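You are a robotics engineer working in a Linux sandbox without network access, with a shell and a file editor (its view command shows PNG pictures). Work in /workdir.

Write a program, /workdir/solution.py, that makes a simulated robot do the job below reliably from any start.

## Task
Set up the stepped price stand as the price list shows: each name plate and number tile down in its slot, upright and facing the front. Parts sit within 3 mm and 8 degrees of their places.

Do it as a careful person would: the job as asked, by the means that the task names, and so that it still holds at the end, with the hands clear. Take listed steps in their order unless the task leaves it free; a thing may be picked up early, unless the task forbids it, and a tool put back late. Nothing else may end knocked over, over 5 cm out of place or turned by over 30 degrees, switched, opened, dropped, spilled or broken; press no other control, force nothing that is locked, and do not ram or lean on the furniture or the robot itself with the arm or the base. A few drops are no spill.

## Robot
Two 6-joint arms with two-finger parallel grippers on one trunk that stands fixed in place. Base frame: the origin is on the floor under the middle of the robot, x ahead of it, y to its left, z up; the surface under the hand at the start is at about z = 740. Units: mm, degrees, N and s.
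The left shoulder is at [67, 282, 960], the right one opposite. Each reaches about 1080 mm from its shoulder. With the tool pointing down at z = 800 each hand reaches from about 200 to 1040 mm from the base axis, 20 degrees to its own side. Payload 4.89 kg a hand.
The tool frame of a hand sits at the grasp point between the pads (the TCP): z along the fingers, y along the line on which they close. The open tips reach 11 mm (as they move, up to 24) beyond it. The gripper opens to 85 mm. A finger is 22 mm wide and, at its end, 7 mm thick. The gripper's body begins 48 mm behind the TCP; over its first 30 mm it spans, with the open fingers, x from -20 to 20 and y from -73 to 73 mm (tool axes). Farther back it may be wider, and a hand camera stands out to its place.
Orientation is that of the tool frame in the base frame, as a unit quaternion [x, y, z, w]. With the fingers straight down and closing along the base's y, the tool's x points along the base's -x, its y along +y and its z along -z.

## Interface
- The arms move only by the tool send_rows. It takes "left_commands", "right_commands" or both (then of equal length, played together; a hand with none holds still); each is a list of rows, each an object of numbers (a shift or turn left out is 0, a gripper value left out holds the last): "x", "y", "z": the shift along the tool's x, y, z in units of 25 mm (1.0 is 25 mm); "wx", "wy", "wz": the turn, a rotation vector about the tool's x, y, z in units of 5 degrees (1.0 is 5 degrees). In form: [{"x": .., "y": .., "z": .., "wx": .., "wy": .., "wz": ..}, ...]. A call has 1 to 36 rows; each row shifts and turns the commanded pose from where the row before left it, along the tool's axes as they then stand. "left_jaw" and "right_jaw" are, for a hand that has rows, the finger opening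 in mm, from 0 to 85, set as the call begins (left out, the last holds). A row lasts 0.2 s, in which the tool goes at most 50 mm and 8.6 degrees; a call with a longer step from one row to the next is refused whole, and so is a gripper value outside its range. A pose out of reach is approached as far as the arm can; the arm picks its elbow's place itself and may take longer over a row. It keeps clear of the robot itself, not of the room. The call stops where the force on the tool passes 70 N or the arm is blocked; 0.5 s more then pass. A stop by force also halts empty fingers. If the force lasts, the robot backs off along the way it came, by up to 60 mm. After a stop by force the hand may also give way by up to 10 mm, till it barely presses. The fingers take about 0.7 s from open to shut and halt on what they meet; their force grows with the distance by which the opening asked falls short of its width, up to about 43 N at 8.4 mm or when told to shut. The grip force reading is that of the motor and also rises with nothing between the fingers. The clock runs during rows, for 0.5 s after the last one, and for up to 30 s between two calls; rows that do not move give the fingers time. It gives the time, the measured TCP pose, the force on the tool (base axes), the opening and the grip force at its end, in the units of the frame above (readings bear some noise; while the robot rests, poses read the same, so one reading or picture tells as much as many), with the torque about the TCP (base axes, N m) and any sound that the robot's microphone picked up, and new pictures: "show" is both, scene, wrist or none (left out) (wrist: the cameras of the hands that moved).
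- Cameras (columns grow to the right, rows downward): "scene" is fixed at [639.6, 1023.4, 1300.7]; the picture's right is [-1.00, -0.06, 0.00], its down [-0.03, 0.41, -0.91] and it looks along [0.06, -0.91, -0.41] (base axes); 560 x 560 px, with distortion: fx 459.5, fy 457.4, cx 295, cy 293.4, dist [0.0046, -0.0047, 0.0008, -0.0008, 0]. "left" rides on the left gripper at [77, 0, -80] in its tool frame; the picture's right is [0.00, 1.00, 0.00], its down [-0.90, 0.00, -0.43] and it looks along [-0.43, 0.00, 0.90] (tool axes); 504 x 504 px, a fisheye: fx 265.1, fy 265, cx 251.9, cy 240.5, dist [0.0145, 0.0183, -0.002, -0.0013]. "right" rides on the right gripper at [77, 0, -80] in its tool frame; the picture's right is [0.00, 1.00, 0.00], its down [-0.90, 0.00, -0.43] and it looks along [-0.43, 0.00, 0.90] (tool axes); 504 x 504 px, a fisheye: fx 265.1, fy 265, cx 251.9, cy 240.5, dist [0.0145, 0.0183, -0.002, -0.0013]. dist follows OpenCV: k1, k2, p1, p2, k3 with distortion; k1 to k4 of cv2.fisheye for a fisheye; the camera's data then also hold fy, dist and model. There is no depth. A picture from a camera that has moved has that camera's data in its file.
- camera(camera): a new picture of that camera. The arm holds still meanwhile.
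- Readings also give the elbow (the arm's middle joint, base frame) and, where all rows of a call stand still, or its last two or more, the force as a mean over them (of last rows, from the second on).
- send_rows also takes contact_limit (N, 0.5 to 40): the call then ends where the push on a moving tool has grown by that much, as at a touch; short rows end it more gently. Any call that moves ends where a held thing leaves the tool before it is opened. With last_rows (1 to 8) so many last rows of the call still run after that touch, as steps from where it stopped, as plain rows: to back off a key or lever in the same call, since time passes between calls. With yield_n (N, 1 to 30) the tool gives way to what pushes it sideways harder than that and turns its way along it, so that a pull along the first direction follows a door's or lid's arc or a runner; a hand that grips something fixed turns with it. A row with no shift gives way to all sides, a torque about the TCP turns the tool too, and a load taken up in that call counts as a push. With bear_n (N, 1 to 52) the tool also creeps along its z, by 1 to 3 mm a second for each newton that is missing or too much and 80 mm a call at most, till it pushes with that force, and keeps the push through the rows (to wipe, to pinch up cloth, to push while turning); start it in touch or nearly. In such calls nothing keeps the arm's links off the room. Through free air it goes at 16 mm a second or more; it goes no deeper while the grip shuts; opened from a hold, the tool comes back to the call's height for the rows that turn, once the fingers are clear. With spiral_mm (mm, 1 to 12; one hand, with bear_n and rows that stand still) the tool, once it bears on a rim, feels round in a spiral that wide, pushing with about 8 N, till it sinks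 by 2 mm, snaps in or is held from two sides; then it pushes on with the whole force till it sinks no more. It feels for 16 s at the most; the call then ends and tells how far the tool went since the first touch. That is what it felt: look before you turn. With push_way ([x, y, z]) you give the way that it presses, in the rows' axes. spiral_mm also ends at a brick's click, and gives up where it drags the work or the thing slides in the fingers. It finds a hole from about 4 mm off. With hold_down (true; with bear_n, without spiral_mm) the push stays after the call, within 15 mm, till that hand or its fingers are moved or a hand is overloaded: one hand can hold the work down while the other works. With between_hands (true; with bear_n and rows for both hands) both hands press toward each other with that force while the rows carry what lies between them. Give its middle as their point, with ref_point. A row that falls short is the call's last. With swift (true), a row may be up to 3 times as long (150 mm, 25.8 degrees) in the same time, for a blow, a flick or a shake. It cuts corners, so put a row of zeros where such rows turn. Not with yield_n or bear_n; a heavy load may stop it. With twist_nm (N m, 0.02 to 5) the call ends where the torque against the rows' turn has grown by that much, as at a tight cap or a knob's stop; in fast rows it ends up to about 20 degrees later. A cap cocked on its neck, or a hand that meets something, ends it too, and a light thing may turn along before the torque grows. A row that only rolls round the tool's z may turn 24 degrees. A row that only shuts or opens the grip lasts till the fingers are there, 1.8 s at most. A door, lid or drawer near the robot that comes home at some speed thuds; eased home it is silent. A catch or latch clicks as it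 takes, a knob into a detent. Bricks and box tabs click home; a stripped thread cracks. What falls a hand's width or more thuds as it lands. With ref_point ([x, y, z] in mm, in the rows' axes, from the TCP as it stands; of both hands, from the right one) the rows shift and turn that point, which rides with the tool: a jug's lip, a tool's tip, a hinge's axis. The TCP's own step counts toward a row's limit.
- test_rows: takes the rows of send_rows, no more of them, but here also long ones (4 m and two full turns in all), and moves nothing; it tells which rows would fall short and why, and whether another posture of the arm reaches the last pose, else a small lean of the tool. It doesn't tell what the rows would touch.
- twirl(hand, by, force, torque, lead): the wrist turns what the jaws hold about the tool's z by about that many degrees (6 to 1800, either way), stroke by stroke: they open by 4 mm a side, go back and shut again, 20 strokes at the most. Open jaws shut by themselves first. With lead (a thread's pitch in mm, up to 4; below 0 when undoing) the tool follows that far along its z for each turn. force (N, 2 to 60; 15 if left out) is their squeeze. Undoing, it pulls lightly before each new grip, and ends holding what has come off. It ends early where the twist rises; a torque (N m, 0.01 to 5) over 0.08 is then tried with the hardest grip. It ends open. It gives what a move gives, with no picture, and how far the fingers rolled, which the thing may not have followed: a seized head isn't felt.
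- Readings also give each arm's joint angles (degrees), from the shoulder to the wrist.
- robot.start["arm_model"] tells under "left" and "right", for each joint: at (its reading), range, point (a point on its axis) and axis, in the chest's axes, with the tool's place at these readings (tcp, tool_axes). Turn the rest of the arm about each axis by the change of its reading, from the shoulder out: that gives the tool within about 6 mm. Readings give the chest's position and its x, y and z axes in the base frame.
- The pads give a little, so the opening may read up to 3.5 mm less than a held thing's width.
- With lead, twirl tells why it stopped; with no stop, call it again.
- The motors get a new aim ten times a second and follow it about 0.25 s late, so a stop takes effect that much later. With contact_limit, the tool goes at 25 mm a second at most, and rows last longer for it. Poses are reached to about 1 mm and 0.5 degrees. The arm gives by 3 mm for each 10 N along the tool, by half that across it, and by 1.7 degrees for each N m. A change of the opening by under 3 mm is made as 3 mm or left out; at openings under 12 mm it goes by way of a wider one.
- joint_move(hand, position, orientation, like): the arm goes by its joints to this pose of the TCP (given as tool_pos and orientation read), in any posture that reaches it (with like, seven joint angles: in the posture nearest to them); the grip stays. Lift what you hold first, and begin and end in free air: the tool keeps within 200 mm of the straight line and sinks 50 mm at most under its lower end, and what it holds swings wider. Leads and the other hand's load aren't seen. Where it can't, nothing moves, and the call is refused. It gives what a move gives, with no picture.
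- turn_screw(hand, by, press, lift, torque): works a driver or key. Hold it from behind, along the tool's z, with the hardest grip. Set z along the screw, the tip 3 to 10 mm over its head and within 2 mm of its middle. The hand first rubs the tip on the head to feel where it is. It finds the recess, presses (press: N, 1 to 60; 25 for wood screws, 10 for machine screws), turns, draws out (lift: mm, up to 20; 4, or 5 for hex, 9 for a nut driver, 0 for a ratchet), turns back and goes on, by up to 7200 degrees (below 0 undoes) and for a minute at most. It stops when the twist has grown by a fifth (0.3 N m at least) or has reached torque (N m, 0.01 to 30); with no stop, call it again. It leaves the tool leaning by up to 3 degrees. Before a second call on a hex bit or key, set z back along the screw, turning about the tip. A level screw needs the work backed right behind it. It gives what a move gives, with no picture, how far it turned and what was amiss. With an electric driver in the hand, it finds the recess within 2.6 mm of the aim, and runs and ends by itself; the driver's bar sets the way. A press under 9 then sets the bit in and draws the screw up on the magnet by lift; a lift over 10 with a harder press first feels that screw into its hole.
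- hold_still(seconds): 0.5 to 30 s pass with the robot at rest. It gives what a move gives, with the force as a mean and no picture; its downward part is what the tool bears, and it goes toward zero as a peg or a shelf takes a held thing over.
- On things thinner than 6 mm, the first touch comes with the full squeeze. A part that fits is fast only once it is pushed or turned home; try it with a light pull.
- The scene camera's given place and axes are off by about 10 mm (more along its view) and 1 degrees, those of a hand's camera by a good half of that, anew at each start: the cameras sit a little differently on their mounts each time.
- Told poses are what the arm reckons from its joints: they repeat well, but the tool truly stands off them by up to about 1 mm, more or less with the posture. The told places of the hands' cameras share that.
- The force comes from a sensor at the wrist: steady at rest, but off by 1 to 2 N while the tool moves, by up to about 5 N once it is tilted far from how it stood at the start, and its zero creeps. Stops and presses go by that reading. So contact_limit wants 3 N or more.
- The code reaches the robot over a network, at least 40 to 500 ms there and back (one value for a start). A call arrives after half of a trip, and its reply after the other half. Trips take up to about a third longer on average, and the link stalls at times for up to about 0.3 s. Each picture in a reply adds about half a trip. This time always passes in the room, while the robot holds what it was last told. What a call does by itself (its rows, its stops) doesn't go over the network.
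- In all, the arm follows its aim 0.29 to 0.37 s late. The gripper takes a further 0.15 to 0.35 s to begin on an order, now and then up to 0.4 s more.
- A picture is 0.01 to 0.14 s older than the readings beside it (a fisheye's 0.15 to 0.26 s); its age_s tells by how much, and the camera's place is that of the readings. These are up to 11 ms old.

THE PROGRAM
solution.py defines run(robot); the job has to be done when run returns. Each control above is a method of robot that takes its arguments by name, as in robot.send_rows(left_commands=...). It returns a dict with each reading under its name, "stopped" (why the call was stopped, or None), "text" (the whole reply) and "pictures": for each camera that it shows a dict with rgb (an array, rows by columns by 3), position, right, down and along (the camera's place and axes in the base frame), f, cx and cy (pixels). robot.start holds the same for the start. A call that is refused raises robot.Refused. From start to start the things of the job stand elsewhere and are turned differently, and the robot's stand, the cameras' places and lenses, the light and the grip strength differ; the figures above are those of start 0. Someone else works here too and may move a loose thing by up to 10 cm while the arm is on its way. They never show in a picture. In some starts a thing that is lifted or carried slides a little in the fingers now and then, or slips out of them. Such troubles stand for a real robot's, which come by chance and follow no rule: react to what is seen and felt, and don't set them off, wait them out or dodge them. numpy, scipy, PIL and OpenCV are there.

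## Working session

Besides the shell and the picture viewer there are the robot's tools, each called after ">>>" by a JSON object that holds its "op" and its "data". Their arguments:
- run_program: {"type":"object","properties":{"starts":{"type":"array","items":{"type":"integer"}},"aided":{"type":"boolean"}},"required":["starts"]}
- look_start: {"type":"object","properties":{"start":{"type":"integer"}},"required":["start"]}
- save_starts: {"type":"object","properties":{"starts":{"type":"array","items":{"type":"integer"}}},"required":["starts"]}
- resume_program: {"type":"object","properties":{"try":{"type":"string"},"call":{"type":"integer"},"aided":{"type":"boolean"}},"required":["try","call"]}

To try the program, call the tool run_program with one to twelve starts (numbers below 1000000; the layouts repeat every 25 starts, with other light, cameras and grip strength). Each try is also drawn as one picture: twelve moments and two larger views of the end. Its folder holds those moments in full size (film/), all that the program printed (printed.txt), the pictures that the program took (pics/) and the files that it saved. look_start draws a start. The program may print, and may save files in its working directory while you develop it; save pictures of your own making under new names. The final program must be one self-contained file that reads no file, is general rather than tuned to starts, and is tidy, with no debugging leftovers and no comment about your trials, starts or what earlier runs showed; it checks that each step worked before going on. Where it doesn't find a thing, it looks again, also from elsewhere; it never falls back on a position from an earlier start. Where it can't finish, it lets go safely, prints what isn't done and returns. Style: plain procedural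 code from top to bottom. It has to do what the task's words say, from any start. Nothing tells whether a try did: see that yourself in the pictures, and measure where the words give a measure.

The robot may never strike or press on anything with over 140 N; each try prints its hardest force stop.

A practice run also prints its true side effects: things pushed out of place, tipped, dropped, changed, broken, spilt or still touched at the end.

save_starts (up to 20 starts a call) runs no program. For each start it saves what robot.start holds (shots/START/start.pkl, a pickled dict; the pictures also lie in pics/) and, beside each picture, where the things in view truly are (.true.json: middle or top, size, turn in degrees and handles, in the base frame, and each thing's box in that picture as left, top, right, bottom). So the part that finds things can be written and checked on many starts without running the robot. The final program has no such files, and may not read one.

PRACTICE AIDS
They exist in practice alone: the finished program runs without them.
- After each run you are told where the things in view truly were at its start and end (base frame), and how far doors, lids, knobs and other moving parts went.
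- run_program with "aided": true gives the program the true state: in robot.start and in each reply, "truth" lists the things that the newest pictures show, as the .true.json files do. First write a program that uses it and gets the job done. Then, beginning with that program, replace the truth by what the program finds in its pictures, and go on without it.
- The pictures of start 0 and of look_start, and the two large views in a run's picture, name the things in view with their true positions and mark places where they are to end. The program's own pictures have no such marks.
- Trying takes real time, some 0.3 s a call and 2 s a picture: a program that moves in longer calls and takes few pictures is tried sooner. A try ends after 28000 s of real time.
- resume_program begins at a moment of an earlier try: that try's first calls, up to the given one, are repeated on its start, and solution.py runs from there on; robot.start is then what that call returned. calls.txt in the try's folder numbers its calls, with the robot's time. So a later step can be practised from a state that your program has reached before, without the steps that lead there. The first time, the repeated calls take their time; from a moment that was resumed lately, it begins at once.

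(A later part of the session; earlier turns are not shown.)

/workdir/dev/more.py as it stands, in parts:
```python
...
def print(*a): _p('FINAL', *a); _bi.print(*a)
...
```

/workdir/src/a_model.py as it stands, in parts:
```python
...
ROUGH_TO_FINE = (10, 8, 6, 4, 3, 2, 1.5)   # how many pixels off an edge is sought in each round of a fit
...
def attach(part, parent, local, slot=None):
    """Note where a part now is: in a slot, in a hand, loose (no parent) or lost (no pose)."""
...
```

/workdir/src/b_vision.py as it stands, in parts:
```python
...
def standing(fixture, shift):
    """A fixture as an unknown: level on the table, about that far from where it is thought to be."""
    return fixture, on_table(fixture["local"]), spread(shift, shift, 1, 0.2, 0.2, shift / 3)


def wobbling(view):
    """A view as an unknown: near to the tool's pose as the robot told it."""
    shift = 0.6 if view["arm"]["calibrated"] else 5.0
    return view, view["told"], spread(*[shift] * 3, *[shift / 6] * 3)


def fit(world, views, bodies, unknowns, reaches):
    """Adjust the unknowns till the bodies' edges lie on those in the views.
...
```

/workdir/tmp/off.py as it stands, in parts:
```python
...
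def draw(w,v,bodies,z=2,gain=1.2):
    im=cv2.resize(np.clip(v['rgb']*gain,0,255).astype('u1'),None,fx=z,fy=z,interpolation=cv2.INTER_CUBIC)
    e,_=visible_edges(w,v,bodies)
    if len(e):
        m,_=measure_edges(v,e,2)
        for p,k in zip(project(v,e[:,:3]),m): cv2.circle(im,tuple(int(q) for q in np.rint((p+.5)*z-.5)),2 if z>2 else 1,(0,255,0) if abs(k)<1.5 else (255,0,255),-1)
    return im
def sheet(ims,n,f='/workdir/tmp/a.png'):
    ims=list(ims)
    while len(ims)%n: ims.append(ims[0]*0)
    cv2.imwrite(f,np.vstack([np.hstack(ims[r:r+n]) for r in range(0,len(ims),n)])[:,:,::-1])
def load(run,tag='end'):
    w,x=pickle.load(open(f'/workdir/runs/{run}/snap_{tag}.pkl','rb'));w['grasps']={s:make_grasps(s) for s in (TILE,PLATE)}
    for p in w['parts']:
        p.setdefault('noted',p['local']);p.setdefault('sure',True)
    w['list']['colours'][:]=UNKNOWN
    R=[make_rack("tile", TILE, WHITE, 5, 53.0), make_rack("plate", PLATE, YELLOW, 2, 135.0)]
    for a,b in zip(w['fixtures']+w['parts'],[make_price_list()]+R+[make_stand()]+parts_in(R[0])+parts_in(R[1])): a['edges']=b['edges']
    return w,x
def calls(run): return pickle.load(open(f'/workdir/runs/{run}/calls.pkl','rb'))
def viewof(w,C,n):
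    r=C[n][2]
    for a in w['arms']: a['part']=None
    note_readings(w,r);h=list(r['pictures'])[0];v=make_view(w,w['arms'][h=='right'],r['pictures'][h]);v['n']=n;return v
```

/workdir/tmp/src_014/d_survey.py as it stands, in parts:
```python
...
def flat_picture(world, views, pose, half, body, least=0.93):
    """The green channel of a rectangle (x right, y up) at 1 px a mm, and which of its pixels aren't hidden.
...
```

>>> {"op": "run_program", "data": {"starts": [10,17,8], "aided": true}}

```text
start 10: the program ran to its end; ended at 128 s after 42 calls; force stops 0; side effects: none; picture: runs/016_start10/film.png
truly, at the start (base frame, mm): stepped price stand middle [774.0, 4.0, 809.0], turned -139.0 degrees; kilo name plate middle [892.0, 274.0, 772.0], turned -131.0 degrees; number six tile middle [695.0, -223.0, 772.0], turned -136.0 degrees; number four tile middle [557.0, -232.0, 772.0], turned -136.0 degrees; number nine tile middle [581.0, -333.0, 772.0], turned -136.0 degrees; number zero tile middle [571.0, -93.0, 772.0], turned -136.0 degrees; takeaway name plate middle [1115.0, 258.0, 772.0], turned -131.0 degrees; number one tile middle [456.0, -204.0, 772.0], turned -136.0 degrees; number nine tile middle [543.0, -370.0, 772.0], turned -136.0 degrees; number five tile middle [518.0, -268.0, 772.0], turned -136.0 degrees; number zero tile middle [532.0, -130.0, 772.0], turned -136.0 degrees; burger name plate middle [960.0, 215.0, 772.0], turned -131.0 degrees; number one tile middle [418.0, -240.0, 772.0], turned -136.0 degrees; number three tile middle [595.0, -195.0, 772.0], turned -136.0 degrees; number eight tile middle [619.0, -297.0, 772.0], turned -136.0 degrees; number zero tile middle [494.0, -167.0, 772.0], turned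 -136.0 degrees
truly, at the end (base frame, mm): stepped price stand middle [754.0, 66.0, 809.0], turned -141.0 degrees; number six tile middle [695.0, -223.0, 772.0], turned -136.0 degrees; number four tile middle [557.0, -232.0, 772.0], turned -136.0 degrees; number nine tile middle [581.0, -333.0, 772.0], turned -136.0 degrees; number zero tile middle [571.0, -93.0, 772.0], turned -136.0 degrees; number one tile middle [456.0, -204.0, 772.0], turned -136.0 degrees; number nine tile middle [543.0, -370.0, 772.0], turned -136.0 degrees; number five tile middle [518.0, -268.0, 772.0], turned -136.0 degrees; number zero tile middle [532.0, -130.0, 772.0], turned -136.0 degrees; number one tile middle [418.0, -240.0, 772.0], turned -136.0 degrees; number three tile middle [595.0, -195.0, 772.0], turned -136.0 degrees; number eight tile middle [619.0, -297.0, 772.0], turned -136.0 degrees; number zero tile middle [494.0, -167.0, 772.0], turned -136.0 degrees; number seven tile middle [657.0, -260.0, 772.0], turned -136.0 degrees; number two tile middle [633.0, -158.0, 772.0], turned -136.0 degrees; number five tile middle [480.0, -305.0, 772.0], turned -136.0 degrees
EXC     ~~~~^^^^^^^^^^^^
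  File "solution.py", line 1757, in _jobs
    for part, slot in r[:19]: got[[s is slot for s in w['stand']['slots']].index(True)] = part['label'].split('#')[0]
                                  ~~~~~~~~~~~~~~~~~~~~~~~~~~~~~~~~~~~~~~~~~~~~~~^^^^^^
ValueError: True is not in list

start 17: the program ran to its end; ended at 1311 s after 484 calls; force stops 0; side effects: none; picture: runs/016_start17/film.png
truly, at the start (base frame, mm): stepped price stand middle [528.0, 559.0, 809.0], turned -94.0 degrees; kilo name plate middle [325.0, 832.0, 772.0], turned -92.0 degrees; number six tile middle [511.0, 343.0, 772.0], turned -85.0 degrees; number four tile middle [430.0, 230.0, 772.0], turned -85.0 degrees; number nine tile middle [524.0, 185.0, 772.0], turned -85.0 degrees; number zero tile middle [331.0, 328.0, 772.0], turned -85.0 degrees; takeaway name plate middle [510.0, 959.0, 772.0], turned -92.0 degrees; number one tile middle [345.0, 169.0, 772.0], turned -85.0 degrees; number nine tile middle [529.0, 132.0, 772.0], turned -85.0 degrees; number five tile middle [435.0, 177.0, 772.0], turned -85.0 degrees; number zero tile middle [336.0, 275.0, 772.0], turned -85.0 degrees; burger name plate middle [415.0, 828.0, 772.0], turned -92.0 degrees; number one tile middle [349.0, 116.0, 772.0], turned -85.0 degrees; number three tile middle [425.0, 283.0, 772.0], turned -85.0 degrees; number eight tile middle [520.0, 237.0, 772.0], turned -85.0 degrees; number zero tile middle [340.0, 222.0, 772.0], turned -85.0 degrees
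truly, at the end (base frame, mm): stepped price stand middle [528.0, 559.0, 809.0], turned -94.0 degrees; kilo name plate middle [592.0, 639.0, 874.0], turned -94.0 degrees; number six tile middle [585.0, 550.0, 874.0], turned -94.0 degrees; number four tile middle [583.0, 514.0, 874.0], turned -94.0 degrees; number nine tile middle [579.0, 466.0, 874.0], turned -94.0 degrees; number zero tile middle [577.0, 430.0, 874.0], turned -94.0 degrees; takeaway name plate middle [547.0, 642.0, 842.0], turned -94.0 degrees; number one tile middle [495.0, 556.0, 810.0], turned -94.0 degrees; number nine tile middle [538.0, 517.0, 842.0], turned -94.0 degrees; number five tile middle [535.0, 469.0, 842.0], turned -94.0 degrees; number zero tile middle [488.0, 437.0, 810.0], turned -94.0 degrees; burger name plate middle [502.0, 646.0, 810.0], turned -94.0 degrees; number one tile middle [541.0, 553.0, 842.0], turned -94.0 degrees; number three tile middle [493.0, 520.0, 810.0], turned -94.0 degrees; number eight tile middle [490.0, 473.0, 810.0], turned -94.0 degrees; number zero tile middle [533.0, 433.0, 842.0], turned -94.0 degrees
The stand shows the price list.

start 8: the program ran to its end; ended at 1249 s after 474 calls; force stops 0; side effects: none; picture: runs/016_start8/film.png
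truly, at the start (base frame, mm): stepped price stand middle [777.0, -6.0, 809.0], turned -138.0 degrees; kilo name plate middle [869.0, 297.0, 772.0], turned -135.0 degrees; number six tile middle [648.0, -179.0, 772.0], turned -133.0 degrees; number four tile middle [510.0, -196.0, 772.0], turned -133.0 degrees; number nine tile middle [540.0, -296.0, 772.0], turned -133.0 degrees; number zero tile middle [516.0, -57.0, 772.0], turned -133.0 degrees; takeaway name plate middle [1091.0, 265.0, 772.0], turned -135.0 degrees; number one tile middle [408.0, -173.0, 772.0], turned -133.0 degrees; number nine tile middle [504.0, -334.0, 772.0], turned -133.0 degrees; number five tile middle [474.0, -234.0, 772.0], turned -133.0 degrees; number zero tile middle [480.0, -96.0, 772.0], turned -133.0 degrees; burger name plate middle [932.0, 233.0, 772.0], turned -135.0 degrees; number one tile middle [372.0, -212.0, 772.0], turned -133.0 degrees; number three tile middle [546.0, -157.0, 772.0], turned -133.0 degrees; number eight tile middle [576.0, -257.0, 772.0], turned -133.0 degrees; number zero tile middle [444.0, -134.0, 772.0], turned -133.0 degrees
truly, at the end (base frame, mm): stepped price stand middle [777.0, -6.0, 809.0], turned -138.0 degrees; kilo name plate middle [878.0, 7.0, 874.0], turned -138.0 degrees; number six tile middle [811.0, -53.0, 874.0], turned -138.0 degrees; number four tile middle [785.0, -77.0, 874.0], turned -138.0 degrees; number nine tile middle [755.0, -44.0, 842.0], turned -138.0 degrees; number zero tile middle [723.0, -132.0, 874.0], turned -138.0 degrees; takeaway name plate middle [849.0, 41.0, 842.0], turned -138.0 degrees; number one tile middle [782.0, -19.0, 842.0], turned -138.0 degrees; number nine tile middle [749.0, -109.0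, 874.0], turned -138.0 degrees; number five tile middle [720.0, -75.0, 842.0], turned -138.0 degrees; number zero tile middle [692.0, -100.0, 842.0], turned -138.0 degrees; burger name plate middle [819.0, 74.0, 810.0], turned -138.0 degrees; number one tile middle [751.0, 14.0, 810.0], turned -138.0 degrees; number three tile middle [724.0, -10.0, 810.0], turned -138.0 degrees; number eight tile middle [690.0, -42.0, 810.0], turned -138.0 degrees; number zero tile middle [662.0, -66.0, 810.0], turned -138.0 degrees
The stand shows the price list.
```

```bash
cd /workdir; grep -n "read_list" -A8 runs/016_start10/log.txt | cut -c1-200 | head -14; cat > tmp/t33.py <<'EOF'
exec(open('tmp/off.py').read())
import re
ims=[]
for d in sorted(glob.glob('runs/01[2-9]*')):
    run=d[5:];s=open(d+'/log.txt').read().split('> read_list')[-1].split('< read_list')[0];N=[int(n) for n in re.findall(r'= view(\d+)',s)]
    w,x=load(run);C=calls(run);V=[viewof(w,C,n) for n in N];S=w['list']
    if run!='016_start10':
        for p in w['parts']: attach(p,None,None)
    fit(w,V,[S],[standing(S,10)]+[wobbling(v) for v in V],ROUGH_TO_FINE)
    P=[flat_picture(w,V,S['local']@pose,half,S,.5)[0] for pose,half in S['cells']]
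    paper=np.array([np.percentile(p,80) for p in P]);r=paper/np.median(paper);print(run,int(np.median(paper)),'empty %.2f'%r[1],np.sort(np.delete(r,1))[:3].round(2))
    if run=='016_start10': print(paper.reshape(4,5));sheet([draw(w,v,[S],1,1) for v in V],len(V))
EOF
python3 tmp/t33.py
```

```text
66:  > read_list  0 
67-    < look_at  arr(8, 3) [-89.78 134.62 177.25]  = view40 left stray [-2.  7. 12.] lean 36 t=124 cpu=0.2
68-    < confidence  [view40] price list 2.50  = 0.94  t=124 cpu=0.0
69-    < look_at  arr(16, 3) [-88.7  136.1  176.66]  = view42 left stray [-2.  6. 12.] lean 32 t=128 cpu=0.2
70-    < confidence  [view40,view42] price list 2.50  = 0.94  t=128 cpu=0.0
71:  < read_list = dict18 LIKE min 0.90 margin 0.11 t=128 cpu=2.0
72-Traceback (most recent call last):
73-  File "solution.py", line 1789, in run
74-    try: _run(_Rec(robot))
75-         ~~~~^^^^^^^^^^^^^
76-  File "solution.py", line 1666, in run
77-    jobs = attempt(survey, world) or []
78-           ~~~~~~~^^^^^^^^^^^^^^^
79-  File "solution.py", line 1631, in attempt
012_start23 103 empty 0.16 [0.68 0.69 0.72]
012_start26 254 empty 0.24 [0.73 0.76 0.76]
012_start3 181 empty 0.22 [0.78 0.82 0.83]
012_start51 108 empty 0.19 [0.75 0.76 0.79]
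012_start7 248 empty 0.21 [0.65 0.69 0.73]
012_start9 207 empty 0.25 [0.82 0.9  0.9 ]
013_start0 245 empty 0.22 [0.75 0.76 0.78]
013_start1 181 empty 0.17 [0.67 0.71 0.76]
013_start3 173 empty 0.21 [0.75 0.79 0.8 ]
013_start4 164 empty 0.22 [0.68 0.72 0.72]
014_start0 252 empty 0.21 [0.72 0.74 0.75]
014_start1 204 empty 0.17 [0.58 0.62 0.67]
014_start6 232 empty 0.20 [0.67 0.67 0.69]
014_start7 254 empty 0.22 [0.63 0.67 0.73]
015_start19 206 empty 0.20 [0.74 0.74 0.78]
015_start2 254 empty 0.27 [0.72 0.79 0.8 ]
015_start21 236 empty 0.24 [0.8  0.8  0.82]
015_start5 191 empty 0.27 [0.86 0.87 0.9 ]
016_start10 181 empty 0.17 [0.51 0.65 0.74]
[[ 93.22  31.64 151.84 171.69 183.52]
 [117.49 180.85 170.02 182.72 191.94]
 [133.29 189.12 162.99 184.69 192.5 ]
 [150.07 204.01 181.77 190.   197.  ]]
016_start17 215 empty 0.19 [0.67 0.69 0.71]
016_start8 217 empty 0.16 [0.62 0.65 0.67]
```

View /workdir/tmp/a.png

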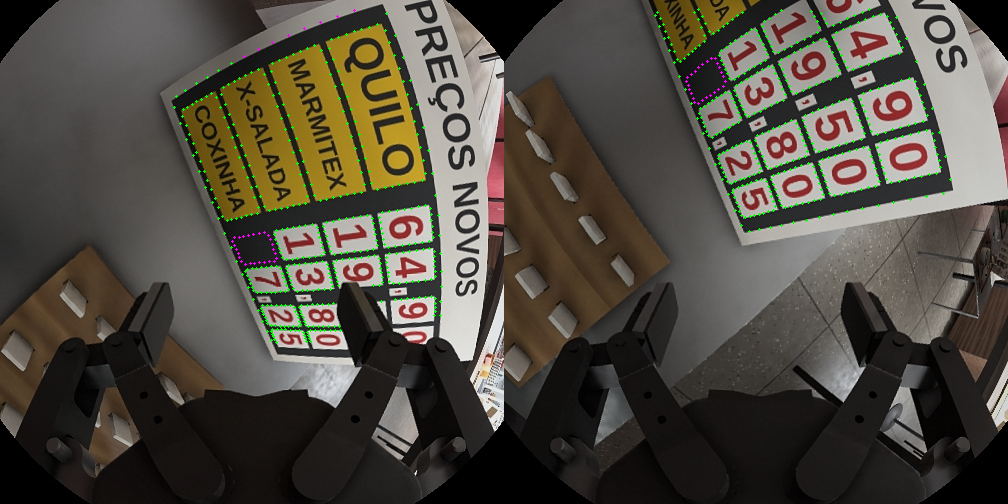

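```bash
cd /workdir && wc -l src/*.py && cat src/d_survey.py
```

```text
  382 src/a_model.py
  279 src/b_vision.py
  169 src/c_motion.py
  208 src/d_survey.py
  136 src/e_plan.py
  178 src/e_z_lost.py
  260 src/f_handle.py
   68 src/g_run.py
 1680 total
# ---------------------------------------------------------------- finding the things

def outline_points(body):
    return apply(pose_of(body), body["edges"][:, :3])


def confidence(world, views, fixture, tolerance=1.5):
    """How well the views bear out a fixture and the parts in it; 0 if they don't show it."""
    groups = [[fixture]] + ([parts_in(fixture)] if len(parts_in(fixture)) > 2 else [])
    shares = [agreement(world, views, bodies, tolerance, 20) for bodies in groups]
    return min((share for share in shares if share is not None), default=0.0)


def recognise(world, view, fixture, centre, radius, headings):
    """Fit a fixture to a close view that shows it within radius of centre. Gives False if it isn't there."""
    results = []
    for pose in guess_fixture(world, [view], fixture, centre, radius, headings)[:8]:
        fixture["local"], view["local"] = pose, view["told"]
        fit(world, [view], [fixture] + parts_in(fixture), [standing(fixture, 30), wobbling(view)], ROUGH_TO_FINE)
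        results.append((confidence(world, [view], fixture), on_table(fixture["local"]), view["local"]))
    score, fixture["local"], view["local"] = max(results, key=lambda result: result[0], default=(0, None, None))
    if score < 0.6:
        fixture["local"], view["local"] = None, view["told"]
    return is_located(fixture)


def locate(world, views, fixture):
    """Seek a fixture in the views, and try the likeliest places with a look from a safe height."""
    headings, tried = np.arange(0, 360, 15), []
    for guess in guess_fixture(world, views, fixture, np.array([500, 0]), 1000, headings):
        place = guess[:3, 3]
        if len(tried) < 3 and all(norm(place - other) > 120 for other in tried):
            tried.append(place)
            offset = 420 * UP - place * (0.2, 0.2, 0)
            views.append(look_at(world, apply(guess, fixture["edges"][:, :3]), offset, lowest=TABLE + 330))
            if recognise(world, views[-1], fixture, place, 120, headings):
                return


def find_fixtures(world):
    """Look over the table, from more and more places, till the list, the racks and the stand are found."""
    views = [make_view(world, arm, world["robot"].start["pictures"][arm["name"]]) for arm in world["arms"]]
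    for tilt, arm in itertools.product((15, 30, 0), world["arms"]):
        for outward_shift in (-280, 270):
            place = arm["base"] + (550, arm["side"] * outward_shift, 240)
            if travel(world, arm, pointing_down(place, 180, tilt)):
                views.append(take_view(world, arm))
        for fixture in world["fixtures"]:
            if not is_located(fixture):
                locate(world, views, fixture)
        if all(is_located(fixture) for fixture in world["fixtures"]):
            return
    missing = [fixture["name"] for fixture in world["fixtures"] if not is_located(fixture)]
    raise RuntimeError("can't find the " + " and the ".join(missing))


def find_again(world, fixture):
    """Find a fixture that may have been moved, looking from higher and higher up. Gives how far it has moved."""
    before, fixture["local"] = fixture["local"], None
    points = apply(before, fixture["edges"][:, :3])
    for height, roll in ((330, None), (420, -90), (420, 90), (500, 0)):
        offset = height * UP - before[:3, 3] * (0.12, 0.12, 0)
        view = look_at(world, points, offset, roll=roll, lowest=max(TABLE + 250, points[:, 2].max() + 110))
        if recognise(world, view, fixture, before[:3, 3], height / 2, yaw_of(before) + np.arange(-45, 46, 15)):
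            return norm(outline_points(fixture) - points, axis=1).max()
    fixture["local"] = before
    raise RuntimeError(f"can't find the {fixture['name']} again")


def holders_in_place(world, view, nearest=None):
    """Refit the holder nearest to the hand, and check the others. If one was moved, find it and give False."""
    for holder in reversed(world["holders"]):
        before = holder["local"]
        if holder is nearest:
            fit(world, [view], [holder] + parts_in(holder), [standing(holder, 2)], (7, 5, 3, 2, 1.5))
        tolerance, least, needed = (2.0, 10, 0.6) if holder is nearest else (4.0, 120, 0.4)
        share = agreement(world, [view], [holder] + parts_in(holder), tolerance, least)
        if share is not None and share < (0.15 if holder["just_found"] else needed):
            holder["local"] = before
            holder["just_found"] = find_again(world, holder) < 4
            return False
    return True


def calibrate(world, arm):
    """Find how the hand's camera sits on its mount, from views of the nearest holders with the wrist turned round."""
    holders = sorted(world["holders"], key=lambda holder: abs(norm(holder["local"][:2, 3] - arm["base"][:2]) - 550))
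    for _ in range(2):
        arm["calibrated"] = True
        views = [look_at(world, outline_points(holders[number]), 290 * UP, [arm], roll)
                 for number, roll in ((0, -140), (0, -50), (1, -10), (0, 50), (0, 140))]
        unknowns = [standing(fixture, 10) for fixture in world["fixtures"]] + [wobbling(view) for view in views]
        unknowns.append((arm["mount"], camera_mount(), spread(5, 5, 5, 0.6, 0.6, 0.6)))
        fit(world, views, located_bodies(world), unknowns, (16, 12) + ROUGH_TO_FINE)
        if confidence(world, views, holders[0]) > 0.65:
            return
        arm["calibrated"], arm["mount"]["local"] = False, camera_mount()
        for holder in holders:
            find_again(world, holder)
    raise RuntimeError(f"the {arm['name']} camera's views don't agree with each other")


# ---------------------------------------------------------------- reading

def flat_picture(world, views, pose, half, body, least=0.93):
    """The green channel of a rectangle (x right, y up) at 1 px a mm, and which of its pixels aren't hidden.

    It comes from the view that shows it largest, and is None if no view shows the least share of it.
    """
    x, y = np.meshgrid(np.arange(2 - half[0], half[0] - 1.9), np.arange(half[1] - 2, 1.9 - half[1], -1))
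    points = apply(pose, np.stack([x, y, 0 * x], axis=-1))
    result, largest = (None, None), 0.0
    for view in views:
        sight = camera_of(view)[:3, 3] - pose[:3, 3]
        shown = unhidden(world, view, points.reshape(-1, 3), body).reshape(x.shape)
        size = shown.mean() * (sight @ pose[:3, 2] - 0.25 * norm(sight)) / norm(sight) ** 3
        if size > largest and shown.mean() > least:
            result, largest = (sample(view["rgb"], project(view, points))[..., 1], shown), size
    return result


def ink_in(picture):
    """How much darker than the paper around it each pixel is."""
    paper = cv2.morphologyEx(cv2.GaussianBlur(picture, (0, 0), 0.8), cv2.MORPH_CLOSE, np.ones((13, 13)))
    return np.maximum(0.96 - (picture + 1) / (paper + 1), 0)


def ink_on(world, views, part):
    """The print on the upper piece of a part's front; None if no view shows it."""
    picture, _ = flat_picture(world, views, pose_of(part) @ frame((0, -3, 8), (90, 0, 0)), (part["size"][0], 18), part)
    return None if picture is None else ink_in(picture)


def is_printed(ink):
    return ink is not None and (ink > 0.15).mean() > 0.05


def likeness(ink, other, scales):
    """Best squared correlation of one print, shifted and enlarged by any of the scales, with another."""
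    if not is_printed(ink) or not is_printed(other):
        return 0.0
    field = cv2.GaussianBlur(np.pad(other, 20), (0, 0), 0.7)
    patterns = [cv2.GaussianBlur(cv2.resize(ink, None, fx=scale, fy=scale), (0, 0), 0.9) for scale in scales]
    best = max(cv2.matchTemplate(field, pattern, cv2.TM_CCORR).max() / norm(pattern) for pattern in patterns)
    return (best / norm(field)) ** 2


def slant(fixture, round_number, distance):
    """Offset for a look at a fixture's front, from another side at each round_number."""
    return (fixture["local"] @ turned(2, (0, 25, -25)[round_number % 3]))[:3, :3] @ unit(np.array([0, -1, 1.1])) * distance


def read_rack(world, rack, round_number):
    """Note the print of each part in the rack, and with it which side is the rack's front."""
    parts = parts_in(rack)
    if round_number == 0 and rack["local"][:3, 1] @ rack["local"][:3, 3] < 0:
        rack["local"] = rack["local"] @ turned(2, 180)
    for _ in range(2):
        views = [look_at(world, np.vstack([outline_points(part) for part in row]), slant(rack, round_number, 200))
                 for row in np.reshape(parts, (len(RACK_ROWS), -1))]
        fit(world, views, [rack] + parts, [standing(rack, 5)] + [wobbling(view) for view in views], ROUGH_TO_FINE)
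        if (agreement(world, views, parts, 2.5) or 0) < 0.5:
            find_again(world, rack)
            return
        for part in parts:
            part["ink"] = ink_on(world, views, part)
        if sum(is_printed(part["ink"]) for part in parts) > len(parts) / 3:
            return
        rack["local"] = rack["local"] @ turned(2, 180)


def read_list(world, round_number):
    """The print in each filled cell of the list, as {number of the stand's slot: signature}; None if not all show."""
    sheet = world["list"]
    corners = [apply(pose, np.array([[-half[0], -half[1], 0], [half[0], half[1], 0]])) for pose, half in sheet["cells"]]
    views, unread = [], corners[::len(STAND_COLUMNS)]
    for rise in (0, 0, 70, 150):
        views.append(look_at(world, apply(sheet["local"], np.vstack(unread)), slant(sheet, round_number, 240) + rise * UP))
        fit(world, views, [sheet], [standing(sheet, 10)] + [wobbling(view) for view in views], ROUGH_TO_FINE)
        if confidence(world, views, sheet, 2.5) < 0.5:
            find_again(world, sheet)
            return None
        pictures = [flat_picture(world, views, sheet["local"] @ pose, half, sheet)[0] for pose, half in sheet["cells"]]
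        unread = [points for points, picture in zip(corners, pictures) if picture is None]
        if not unread:
            paper = np.array([np.percentile(picture, 80) for picture in pictures])
            return {number: ink_in(pictures[number]) for number in np.flatnonzero(paper > 0.55 * np.median(paper))}
    return None


def read_jobs(world):
    """Which part belongs in which slot, as (part, slot), lower steps first. A spare part belongs where it is."""
    slots, parts = world["stand"]["slots"], world["parts"]
    for round_number in range(4):
        for rack in reversed(world["racks"]):
            read_rack(world, rack, round_number)
        cells = read_list(world, round_number)
        if cells:
            scales = np.arange(1.05, 1.45, 0.015)
            scores = np.array([[likeness(part["ink"], ink, scales) if part["size"] == slots[number]["size"] else -1.0
                                for part in parts] for number, ink in cells.items()])
            rows, columns = linear_sum_assignment(scores, maximize=True)
            if np.all(scores[rows, columns] > np.maximum(0.7, scores.max(1) - 0.1)):
                jobs = [(parts[column], slots[number]) for number, column in zip(cells, columns)]
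                return jobs + [(part, part["slot"]) for column, part in enumerate(parts) if column not in columns]
    raise RuntimeError("can't match the parts with the price list")
```

```bash
cd /workdir && cat tmp/t33.py && cat dev/inject.py && cat build.sh
```

```text
exec(open('tmp/off.py').read())
import re
ims=[]
for d in sorted(glob.glob('runs/01[2-9]*')):
    run=d[5:];s=open(d+'/log.txt').read().split('> read_list')[-1].split('< read_list')[0];N=[int(n) for n in re.findall(r'= view(\d+)',s)]
    w,x=load(run);C=calls(run);V=[viewof(w,C,n) for n in N];S=w['list']
    if run!='016_start10':
        for p in w['parts']: attach(p,None,None)
    fit(w,V,[S],[standing(S,10)]+[wobbling(v) for v in V],ROUGH_TO_FINE)
    P=[flat_picture(w,V,S['local']@pose,half,S,.5)[0] for pose,half in S['cells']]
    paper=np.array([np.percentile(p,80) for p in P]);r=paper/np.median(paper);print(run,int(np.median(paper)),'empty %.2f'%r[1],np.sort(np.delete(r,1))[:3].round(2))
    if run=='016_start10': print(paper.reshape(4,5));sheet([draw(w,v,[S],1,1) for v in V],len(V))
_CHANCE=.07;_NEAR=.75;_NUDGE=0;_SLIDE=.45
# practice only: let go of a carried part on purpose to exercise the recovery
_rng = np.random.default_rng(int(_tm.time() * 1000) % 100000)
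_pd = put_down
_S.dropped = set()
def put_down(world, arm, rest):
    part = arm['part']
    if part is not None and part['label'] not in _S.dropped:
        _S.dropped.add(part['label'])
        if _rng.random() < _CHANCE * (2 if part["size"] == PLATE else 0.7):
            goal = lifted_to(arm, raised(pose_of(rest) @ inv(part['local']), HOVER), TABLE + 230)
            route = find_route(world, arm, goal)
            if route is not None:
                k = int(_rng.integers(1, 8)) if _rng.random() < _NEAR else int(_rng.integers(1, len(route)))
                wob = frame(_rng.normal(size=3) * (2, 2, 0), _rng.normal(size=3) * 2)
                send(world, arm, route[:k] @ wob) if k > 1 else send(world, arm, [arm['aim'] @ wob])
                _p('INJECT', part['label'], k, len(route), _sh(arm['local']))
                send(world, arm, [arm['aim']], jaw=12); send(world, arm, [arm['aim']], jaw=0)
    return _pd(world, arm, rest)

_gr = grip
def grip(world, arm, part, grasp):
    import sys
    if grasp['width'] != 6 or sys._getframe(1).f_code.co_name == 'slide_rack' or _rng.random() > _SLIDE: return _gr(world, arm, part, grasp)
    held = inv(grasp['pose']); s = _rng.uniform(3, 16); t = _rng.uniform(-1, 1) * min(12, s) * (1 if part['size'] == TILE else .8)
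    down = unit(-(pose_of(part) @ grasp['pose'])[2, :3] * (1, 0, 1))
    real = frame(held[:3, 3] + s * down, (0, t, 0)) @ frame(-held[:3, 3]) @ held
    r = _gr(world, arm, part, dict(grasp, pose=inv(real)))
    if r:
        send(world, arm, line(arm['aim'], raised(arm['aim'], 30), 12))
        arm['grasp'] = grasp; _p('FAKESLIDE', twist(inv(held) @ real).round(1))
        if arm['part'] is not None: attach(part, arm, held)
    return r and arm['part'] is not None
#!/bin/bash
cd /workdir
cat src/*.py > solution.py
[ "$1" = final ] || cat dev/harness.py >> solution.py
python3 -m py_compile solution.py && wc -l solution.py
```

```bash
cd /workdir && cat src/a_model.py
```

```text
"""Set up the stepped price stand as the price list shows.

The stand, the two racks, the list and the parts are modelled as boxes, whose
outlines are fitted to the pictures of the hand cameras. The print on each part
is matched with the cells of the list. Each part is then gripped, carried,
measured in the fingers and pushed into its slot. A part that gets lost is
looked for, stood up in a rack slot if need be, and set again.

Units are mm, degrees and N. A pose is a 4 x 4 matrix; a box is a pose whose
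axes are scaled by its half sizes. A node is a dict with a "parent" (a node or
None) and a pose "local" in that parent. Seen from its front, a thing has x to
the right, y to the back and z up.
"""
import contextlib
import heapq
import itertools

import cv2
import numpy as np
from numpy.linalg import inv, norm
from scipy.linalg import block_diag
from scipy.optimize import linear_sum_assignment
from scipy.spatial.transform import Rotation

TABLE = 740.0
UP = np.array([0.0, 0.0, 1.0])
FLIPS = np.array([np.diag([x, y, x * y, 1.0]) for x in (1, -1) for y in (1, -1)])   # turns that keep a box's outline

# Half sizes of the parts, and the measures of what holds them.
TILE = (15.0, 3.0, 26.0)
PLATE = (56.0, 3.0, 26.0)
STAND_COLUMNS = ((-84.5, PLATE), (5.5, TILE), (41.5, TILE), (89.5, TILE), (125.5, TILE))
STAND_ROWS = 4
RACK_ROWS = (-90.0, 0.0, 90.0)
RACK_HALF = 135.0
RACK_TOP = 18.0

# Arm: upper arm, forearm, sideways offset and length of the wrist, wrist to TCP.
UPPER_ARM, FOREARM, WRIST_OFFSET, WRIST_LINK, HAND = 425.0, 392.0, 134.0, 100.0, 242.0
CAMERA_PLACE, CAMERA_TILT = (76.8, 0.0, -79.5), 25.53
OPEN = 85.0         # widest opening of the fingers
SLACK = 10.0        # opening beyond a part's width before a grip
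HOVER = 62.0        # way from the last look to the grip or the seat
SPARE_REACH = 8.0   # kept short of the arm's full stretch

# Colours, and for each two mixes of R, G and B, in one of which it outshines its surroundings.
BLACK, WHITE, YELLOW, WOOD, WHITE_ON_WOOD, WHITE_ON_TABLE, UNKNOWN = range(7)
CHANNELS = np.array([[(-0.33, -0.34, -0.33), (-0.7, 0.0, 0.0)], [(0.0, 0.3, 0.7), (-0.5, 0.0, 0.7)],
                     [(0.0, 0.7, -1.0), (0.0, 0.8, -0.6)], [(0.3, 0.7, -1.0), (0.4, 0.3, 0.0)],
                     [(-0.2, 0.2, 0.8), (-0.9, 0.0, 0.6)], [(0.0, 0.3, 0.7), (0.0, 0.0, -0.7)]], np.float32)
ROUGH_TO_FINE = (10, 8, 6, 4, 3, 2, 1.5)   # how many pixels off an edge is sought in each round of a fit


# ---------------------------------------------------------------- geometry

def frame(position=(0, 0, 0), turn=(0, 0, 0)):
    """Pose(s) from position(s) and rotation vector(s)."""
    position, turn = np.broadcast_arrays(np.asarray(position, float), np.asarray(turn, float))
    pose = np.zeros(position.shape[:-1] + (4, 4))
    axes = Rotation.from_rotvec(np.radians(turn).reshape(-1, 3)).as_matrix()
    pose[..., :3, :3] = axes.reshape(position.shape + (3,))
    pose[..., :3, 3] = position
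    pose[..., 3, 3] = 1.0
    return pose


def turned(axis, angle):
    """Pose(s) turned about the x (0), y (1) or z (2) axis."""
    return frame(turn=np.multiply.outer(angle, np.eye(3)[axis]))


def compass(step):
    """Level directions all round, step degrees apart."""
    return turned(2, np.arange(0, 360, step))[:, :3, 0]


def twist(pose):
    """The shift and the rotation vector of a pose, as six numbers."""
    return np.r_[pose[:3, 3], Rotation.from_matrix(pose[:3, :3]).as_rotvec(degrees=True)]


def blend(start, end, share):
    """Pose(s) part of the way from start to end."""
    change = np.multiply.outer(share, twist(inv(start) @ end))
    return start @ frame(change[..., :3], change[..., 3:])


def raised(pose, height):
    return frame((0, 0, height)) @ pose


def yaw_of(pose):
    return np.degrees(np.arctan2(pose[1, 0], pose[0, 0]))


def on_table(pose):
    """The same place and heading, level and at the table's height."""
    return frame((pose[0, 3], pose[1, 3], TABLE), (0, 0, yaw_of(pose)))


def pointing_down(position, yaw, tilt=0.0):
    """Tool pose with the camera on the side of yaw and the fingers swung away from it by tilt."""
    return frame(position) @ turned(2, yaw) @ turned(1, tilt) @ turned(0, 180.0)


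def apply(pose, points):
    return points @ np.swapaxes(pose[..., :3, :3], -1, -2) + pose[..., None, :3, 3]


def unit(vectors):
    return vectors / np.maximum(norm(vectors, axis=-1, keepdims=True), 1e-9)


def dot(first, second):
    return np.sum(first * second, axis=-1)


def pose_of(node):
    return node["local"] if node["parent"] is None else pose_of(node["parent"]) @ node["local"]


def box(centre, half, turn=(0, 0, 0)):
    return frame(centre, turn) @ np.diag([*half, 1.0])


def grown(boxes, margin):
    """Boxes with the margin (one, or one for each) added on all sides."""
    result = boxes.copy()
    result[..., :3, :3] *= 1 + np.reshape(margin, (-1, 1, 1)) / norm(boxes[..., :3, :3], axis=-2, keepdims=True)
    return result


def clearance(groups, obstacles, enough):
    """Gap between each group of boxes and the obstacles (below 0: overlap), capped at enough."""
    gaps = np.full(len(groups), float(enough))
    spans = np.abs(groups[..., :3, :3]).sum(-1) + enough
    for other in obstacles:
        offset = groups[..., :3, 3] - other[:3, 3]
        near = np.nonzero(np.all(np.abs(offset) < spans + np.abs(other[:3, :3]).sum(-1), axis=-1))
        if len(near[0]):
            own = groups[near][:, :3, :3]
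            first = unit(np.swapaxes(own, 1, 2))
            second = np.broadcast_to(unit(other[:3, :3].T), first.shape)
            crossed = unit(np.cross(first[:, :, None], second[:, None]).reshape(-1, 9, 3) + 1e-6)
            axes = np.concatenate([first, second, crossed], axis=1)
            apart = np.abs(dot(axes, offset[near][:, None]))
            apart -= np.abs(axes @ own).sum(-1) + np.abs(axes @ other[:3, :3]).sum(-1)
            np.minimum.at(gaps, near[0], apart.max(1))
    return gaps


def ray_hits(eye, rays, boxes):
    """Distance at which each ray (columns) enters each box (rows), inf where it misses."""
    to_box = inv(boxes)
    origin = (to_box[:, :3, :3] @ eye + to_box[:, :3, 3])[..., None].astype(np.float32)
    slope = 1 / (to_box[:, :3, :3] @ rays.T + 1e-12).astype(np.float32)
    middle, half = -origin * slope, np.abs(slope)
    enter, leave = (middle - half).max(1), (middle + half).min(1)
    return np.where((enter < leave) & (enter > 25), enter, np.inf)


# ---------------------------------------------------------------- the things

def edge_samples(pose, half, sides, colour, flat=False, slot=-1):
    """Points along edges of a box, or of a flat mark on a surface.

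    A row holds: point, direction, the normals of the two faces that meet there, colour,
    flat, number of the slot whose rim it is, thickness of the box under the first face.
    """
    rows = []
    axes = pose[:3, :3].T
    for along, first, first_sign, second, second_sign in sides:
        count = max(2, round(1.4 * half[along] ** 0.5))
        for share in (np.arange(count) + 0.5) / count * 2 - 1:
            point = (pose[:3, 3] + axes[along] * share * (half[along] - 0.8)
                     + axes[first] * first_sign * half[first] + axes[second] * second_sign * half[second])
            rows.append([*point, *axes[along], *axes[first] * first_sign, *axes[second] * second_sign,
                         colour, flat, slot, 2 * half[first]])
    return np.array(rows)


def mark_edges(pose, half, colour, slot=-1):
    sides = [(along, 2, 1, 1 - along, sign) for along in (0, 1) for sign in (-1, 1)]
    return edge_samples(pose, (*half, 0.0), sides, colour, True, slot)


def make_body(name, solids, marks=()):
    """A node with boxes, given as (box, colour), and the edges by which it is recognised."""
    boxes = np.array([solid for solid, _ in solids])
    edges = list(marks)
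    for solid, colour in solids:
        if colour not in (WOOD, UNKNOWN):
            half = norm(solid[:3, :3], axis=0)
            sides = [(3 - first - second, first, one, second, two) for one in (-1, 1) for two in (-1, 1)
                     for first, second in itertools.combinations(np.argsort(half), 2)]
            samples = edge_samples(solid / [*half, 1], half, sides, colour)
            touched = np.all(np.abs(apply(inv(boxes), samples[:, :3])) < 1.001, axis=-1).sum(0)
            edges.append(samples[touched == 1])
    return {"name": name, "parent": None, "local": None, "boxes": boxes, "slots": [],
            "colours": np.array([colour for _, colour in solids]), "edges": np.vstack(edges)}


def make_holder(name, solids, marks, mouths, depth, play):
    """A body with slots; mouths holds (middle of the opening, size of the part)."""
    rims = [mark_edges(frame(np.subtract(mouth, UP)), (size[0] + play, 3.6), BLACK, number)
            for number, (mouth, size) in enumerate(mouths)]
    holder = dict(make_body(name, solids, marks + rims), just_found=False)
    for mouth, size in mouths:
        holder["slots"].append({"parent": holder, "local": frame(mouth + UP * (size[2] - depth)),
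                                "size": size, "depth": depth, "part": None})
    return holder


def make_stand():
    solids, mouths = [], []
    for row in range(STAND_ROWS):
        top, line = 28.0 + 32 * row, -77.2 + 45 * row
        solids.append((box((0, -67.5 + 45 * row, top / 2), (152, 22.5, top / 2)), BLACK))
        solids.append((box((65.5, line, top + 7), (4, 2, 7)), WHITE))
        mouths += [((x, line, top), size) for x, size in STAND_COLUMNS]
    return make_holder("stand", solids, [], mouths, 16.0, 0.7)


def make_rack(kind, size, colour, columns, pitch):
    """A wooden rack with a part in each slot."""
    board = box((0, 0, RACK_TOP / 2), (RACK_HALF, RACK_HALF, RACK_TOP / 2))
    mouths = [((pitch * (column - (columns - 1) / 2), y, RACK_TOP), size)
              for y in RACK_ROWS for column in range(columns)]
    top = mark_edges(frame(RACK_TOP * UP), (RACK_HALF, RACK_HALF), WOOD)
    rack = make_holder(kind + " rack", [(board, WOOD)], [top], mouths, 12.0, 2.0)
    rack["home"] = None
    for slot in rack["slots"]:
        part = make_body(kind, [(box((0, 0, 0), size), colour)])
        part.update(size=size, slot=None, ink=None, sure=True, last_seen=np.zeros(3))
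        attach(part, rack, slot["local"], slot)
    return rack


def make_price_list():
    """A leaning board with one cell for each slot of the stand, in the same order."""
    sheet = frame((0, 0, 6.5), (60, 0, 0))
    cells = [(sheet @ frame((1.235 * x, 45 + 57 * row, 0)), (1.235 * size[0], 25.0))
             for row in range(STAND_ROWS) for x, size in STAND_COLUMNS]
    marks = [mark_edges(pose, half, YELLOW if half[0] > 30 else WHITE) for pose, half in cells]
    marks.append(mark_edges(sheet @ frame((0, 130.5, 0)), (192, 117), BLACK))
    solids = [(sheet @ box((0, 152, -6), (208, 152, 6)), UNKNOWN), (box((0, 170, 75), (208, 80, 75)), UNKNOWN)]
    return dict(make_body("price list", solids, marks), cells=cells)


def attach(part, parent, local, slot=None):
    """Note where a part now is: in a slot, in a hand, loose (no parent) or lost (no pose)."""
    if part["slot"] is not None:
        part["slot"]["part"] = None
    part.update(parent=parent, local=local, noted=local, slot=slot)
    if slot is not None:
        slot["part"] = part


def parts_in(holder):
    return [slot["part"] for slot in holder["slots"] if slot["part"] is not None]


def is_located(node):
    return node["local"] is not None and (node["parent"] is None or is_located(node["parent"]))


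def located_bodies(world):
    return [body for body in world["fixtures"] + world["parts"] if is_located(body)]


def known_boxes(world, without=None):
    """Boxes and colours of the table and of all that has been located."""
    bodies = [body for body in located_bodies(world) if body is not without]
    boxes = [box((0, 0, TABLE - 50), (3000, 3000, 50))[None]] + [pose_of(body) @ body["boxes"] for body in bodies]
    return np.concatenate(boxes), np.concatenate([[-1]] + [body["colours"] for body in bodies])


def open_edges(body):
    """A body's edge samples without the rims of its filled slots."""
    filled = [number for number, slot in enumerate(body["slots"]) if slot["part"] is not None]
    return body["edges"][~np.isin(body["edges"][:, 14], filled)]


def moved_edges(pose, edges):
    vectors = edges[:, :12].reshape(-1, 4, 3) @ pose[:3, :3].T
    vectors[:, 0] += pose[:3, 3]
    return np.hstack([vectors.reshape(-1, 12), edges[:, 12:]])


def outward(edges):
    return unit(edges[:, 9:12] + edges[:, 6:9] * (1 - edges[:, 13:14]))


def on_outline(edges, eyes):
    """Which samples lie on the outline, or on a mark that faces the eye(s)."""
    first = eyes @ edges[:, 6:9].T - dot(edges[:, :3], edges[:, 6:9])
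    second = eyes @ edges[:, 9:12].T - dot(edges[:, :3], edges[:, 9:12])
    third = eyes @ edges[:, 3:6].T - dot(edges[:, :3], edges[:, 3:6])
    return np.where(edges[:, 13] > 0, first > 0.55 * np.hypot(second, third), first * second < 0)


# ---------------------------------------------------------------- the robot's shape

def camera_mount():
    return frame(CAMERA_PLACE) @ turned(1, -CAMERA_TILT) @ turned(2, 90.0)


def make_arm(start, name, side):
    """An arm is also the node of its tool."""
    base = np.add(start["chest position"], start["arm_model"][name]["point"][0])
    return {"name": name, "side": side, "base": base, "parent": None, "local": None, "aim": None, "jaw": OPEN,
            "mount": {"local": camera_mount()}, "calibrated": False, "part": None, "grasp": None, "origin": None,
            "parked": False, "park": pointing_down(base + (300, side * 300, 240), 180 + side * 45)}


def tip_reach(jaw):
    """How far the finger tips stand beyond the TCP."""
    return np.sqrt(57.5 ** 2 - (jaw / 2 - 5.7) ** 2) - 33.1


def hand_boxes(jaw, safety=0.0):
    """The gripper and its camera in the tool frame; safety adds room, the more the farther from the tips."""
    def bar(start, end, width, thickness):
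        span = np.subtract(end, start)
        return box((0, *np.add(start, end) / 2), (width, norm(span) / 2 + thickness, thickness),
                   (np.degrees(np.arctan2(span[1], span[0])), 0, 0))

    tip, pad = tip_reach(jaw), jaw / 2
    crank = np.radians(39 - 46 * jaw / 85)
    pieces = [(box((0, 0, -74), (20, 40, 27)), 4), (box((0, 0, -205), (39, 39, 107)), 6),
              (box((-45, 0, -100), (11, 16, 20)), 5), (box((57, 0, -112), (20, 7, 6), (0, -CAMERA_TILT, 0)), 5),
              (box((83, 0, -96), (13, 13, 13), (0, -CAMERA_TILT, 0)), 5)]
    for side in (-1, 1):
        knuckle, pin = (side * (pad + 7.5), tip - 44.5), (side * (pad + 25.5), tip - 51)
        pieces += [(box((0, side * (pad + 3.6), tip - 18.7), (11, 3.6, 18.7)), 0.5),
                   (box((0, side * (pad + 9.5), tip - 23), (8, 3, 17)), 1),
                   (bar(knuckle, (side * 13.2, -77.5), 19.5, 6), 1.5), (bar(knuckle, pin, 14, 6), 1.5),
                   (bar(pin, (side * (30.6 + 31.7 * np.cos(crank)), -83.5 + 31.7 * np.sin(crank)), 16, 6), 2)]
    return grown(np.array([piece for piece, _ in pieces]), [safety * margin for _, margin in pieces])


def solve_arm(arm, tools):
    """For tool poses: the reach to spare, the wrist's angles and the boxes of the arm's links."""
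    sideways, fingers = tools[:, :3, 0], tools[:, :3, 2]
    wrist = tools[:, :3, 3] - HAND * fingers - arm["base"]
    radius = np.maximum(norm(wrist[:, :2], axis=1), WRIST_OFFSET)
    heading = np.arctan2(wrist[:, 1], wrist[:, 0]) + arm["side"] * np.arcsin(WRIST_OFFSET / radius)
    ahead = np.column_stack([np.cos(heading), np.sin(heading), 0 * heading])
    across = np.cross(UP, ahead)
    link = unit(np.cross(fingers, across))
    far, high = dot(wrist - WRIST_LINK * link, ahead), wrist[:, 2] - WRIST_LINK * link[:, 2]
    span = np.hypot(far, high)
    heading, pitch, lean, roll = np.degrees([
        heading, np.arctan2(link[:, 2], dot(link, ahead)), np.arcsin(np.clip(dot(fingers, across), -1, 1)),
        np.arctan2(dot(np.cross(link, sideways), fingers), -dot(link, sideways))])
    spare = np.min([UPPER_ARM + FOREARM - span, (far - 116) / 3, (span - 206) / 3,
                    2 * (pitch + 59), 2 * (62 - np.abs(lean)), 2 * (175 - np.abs(roll))], axis=0)

    bend = np.arccos(np.clip((UPPER_ARM ** 2 + span ** 2 - FOREARM ** 2) / (2 * UPPER_ARM * span), -1, 1))
    rise = np.arctan2(high, far) + bend
    fall = np.arctan2(high - UPPER_ARM * np.sin(rise), far - UPPER_ARM * np.cos(rise))
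    shoulder = frame(arm["base"]) @ turned(2, heading) @ turned(1, -np.degrees(rise))
    elbow = shoulder @ frame((UPPER_ARM, 0, 0)) @ turned(1, np.degrees(rise - fall))
    hub = frame(wrist + arm["base"]) @ turned(2, heading) @ turned(1, -pitch)
    links = np.stack([shoulder @ box((212, -135 * arm["side"], 0), (275, 70, 62)),
                      elbow @ box((185, 0, 0), (245, 52, 48)), hub @ box((-80, 0, 0), (85, 40, 40)),
                      hub @ box((-WRIST_LINK, 110 * arm["side"], 0), (42, 80, 42))], axis=1)
    return spare, np.column_stack([heading, pitch, lean, roll]), links


def wrist_pose(positions, angles):
    """Tool poses from positions and the wrist's angles as solve_arm gives them."""
    heading, pitch, lean, roll = angles.T
    return frame(positions) @ turned(2, heading) @ turned(1, -pitch) @ turned(0, lean) @ pointing_down(
        (0, 0, 0), 180 + roll)


def arm_boxes(arm, tool):
    return np.concatenate([tool @ hand_boxes(arm["jaw"], 1.0), solve_arm(arm, tool[None])[2][0]])
```

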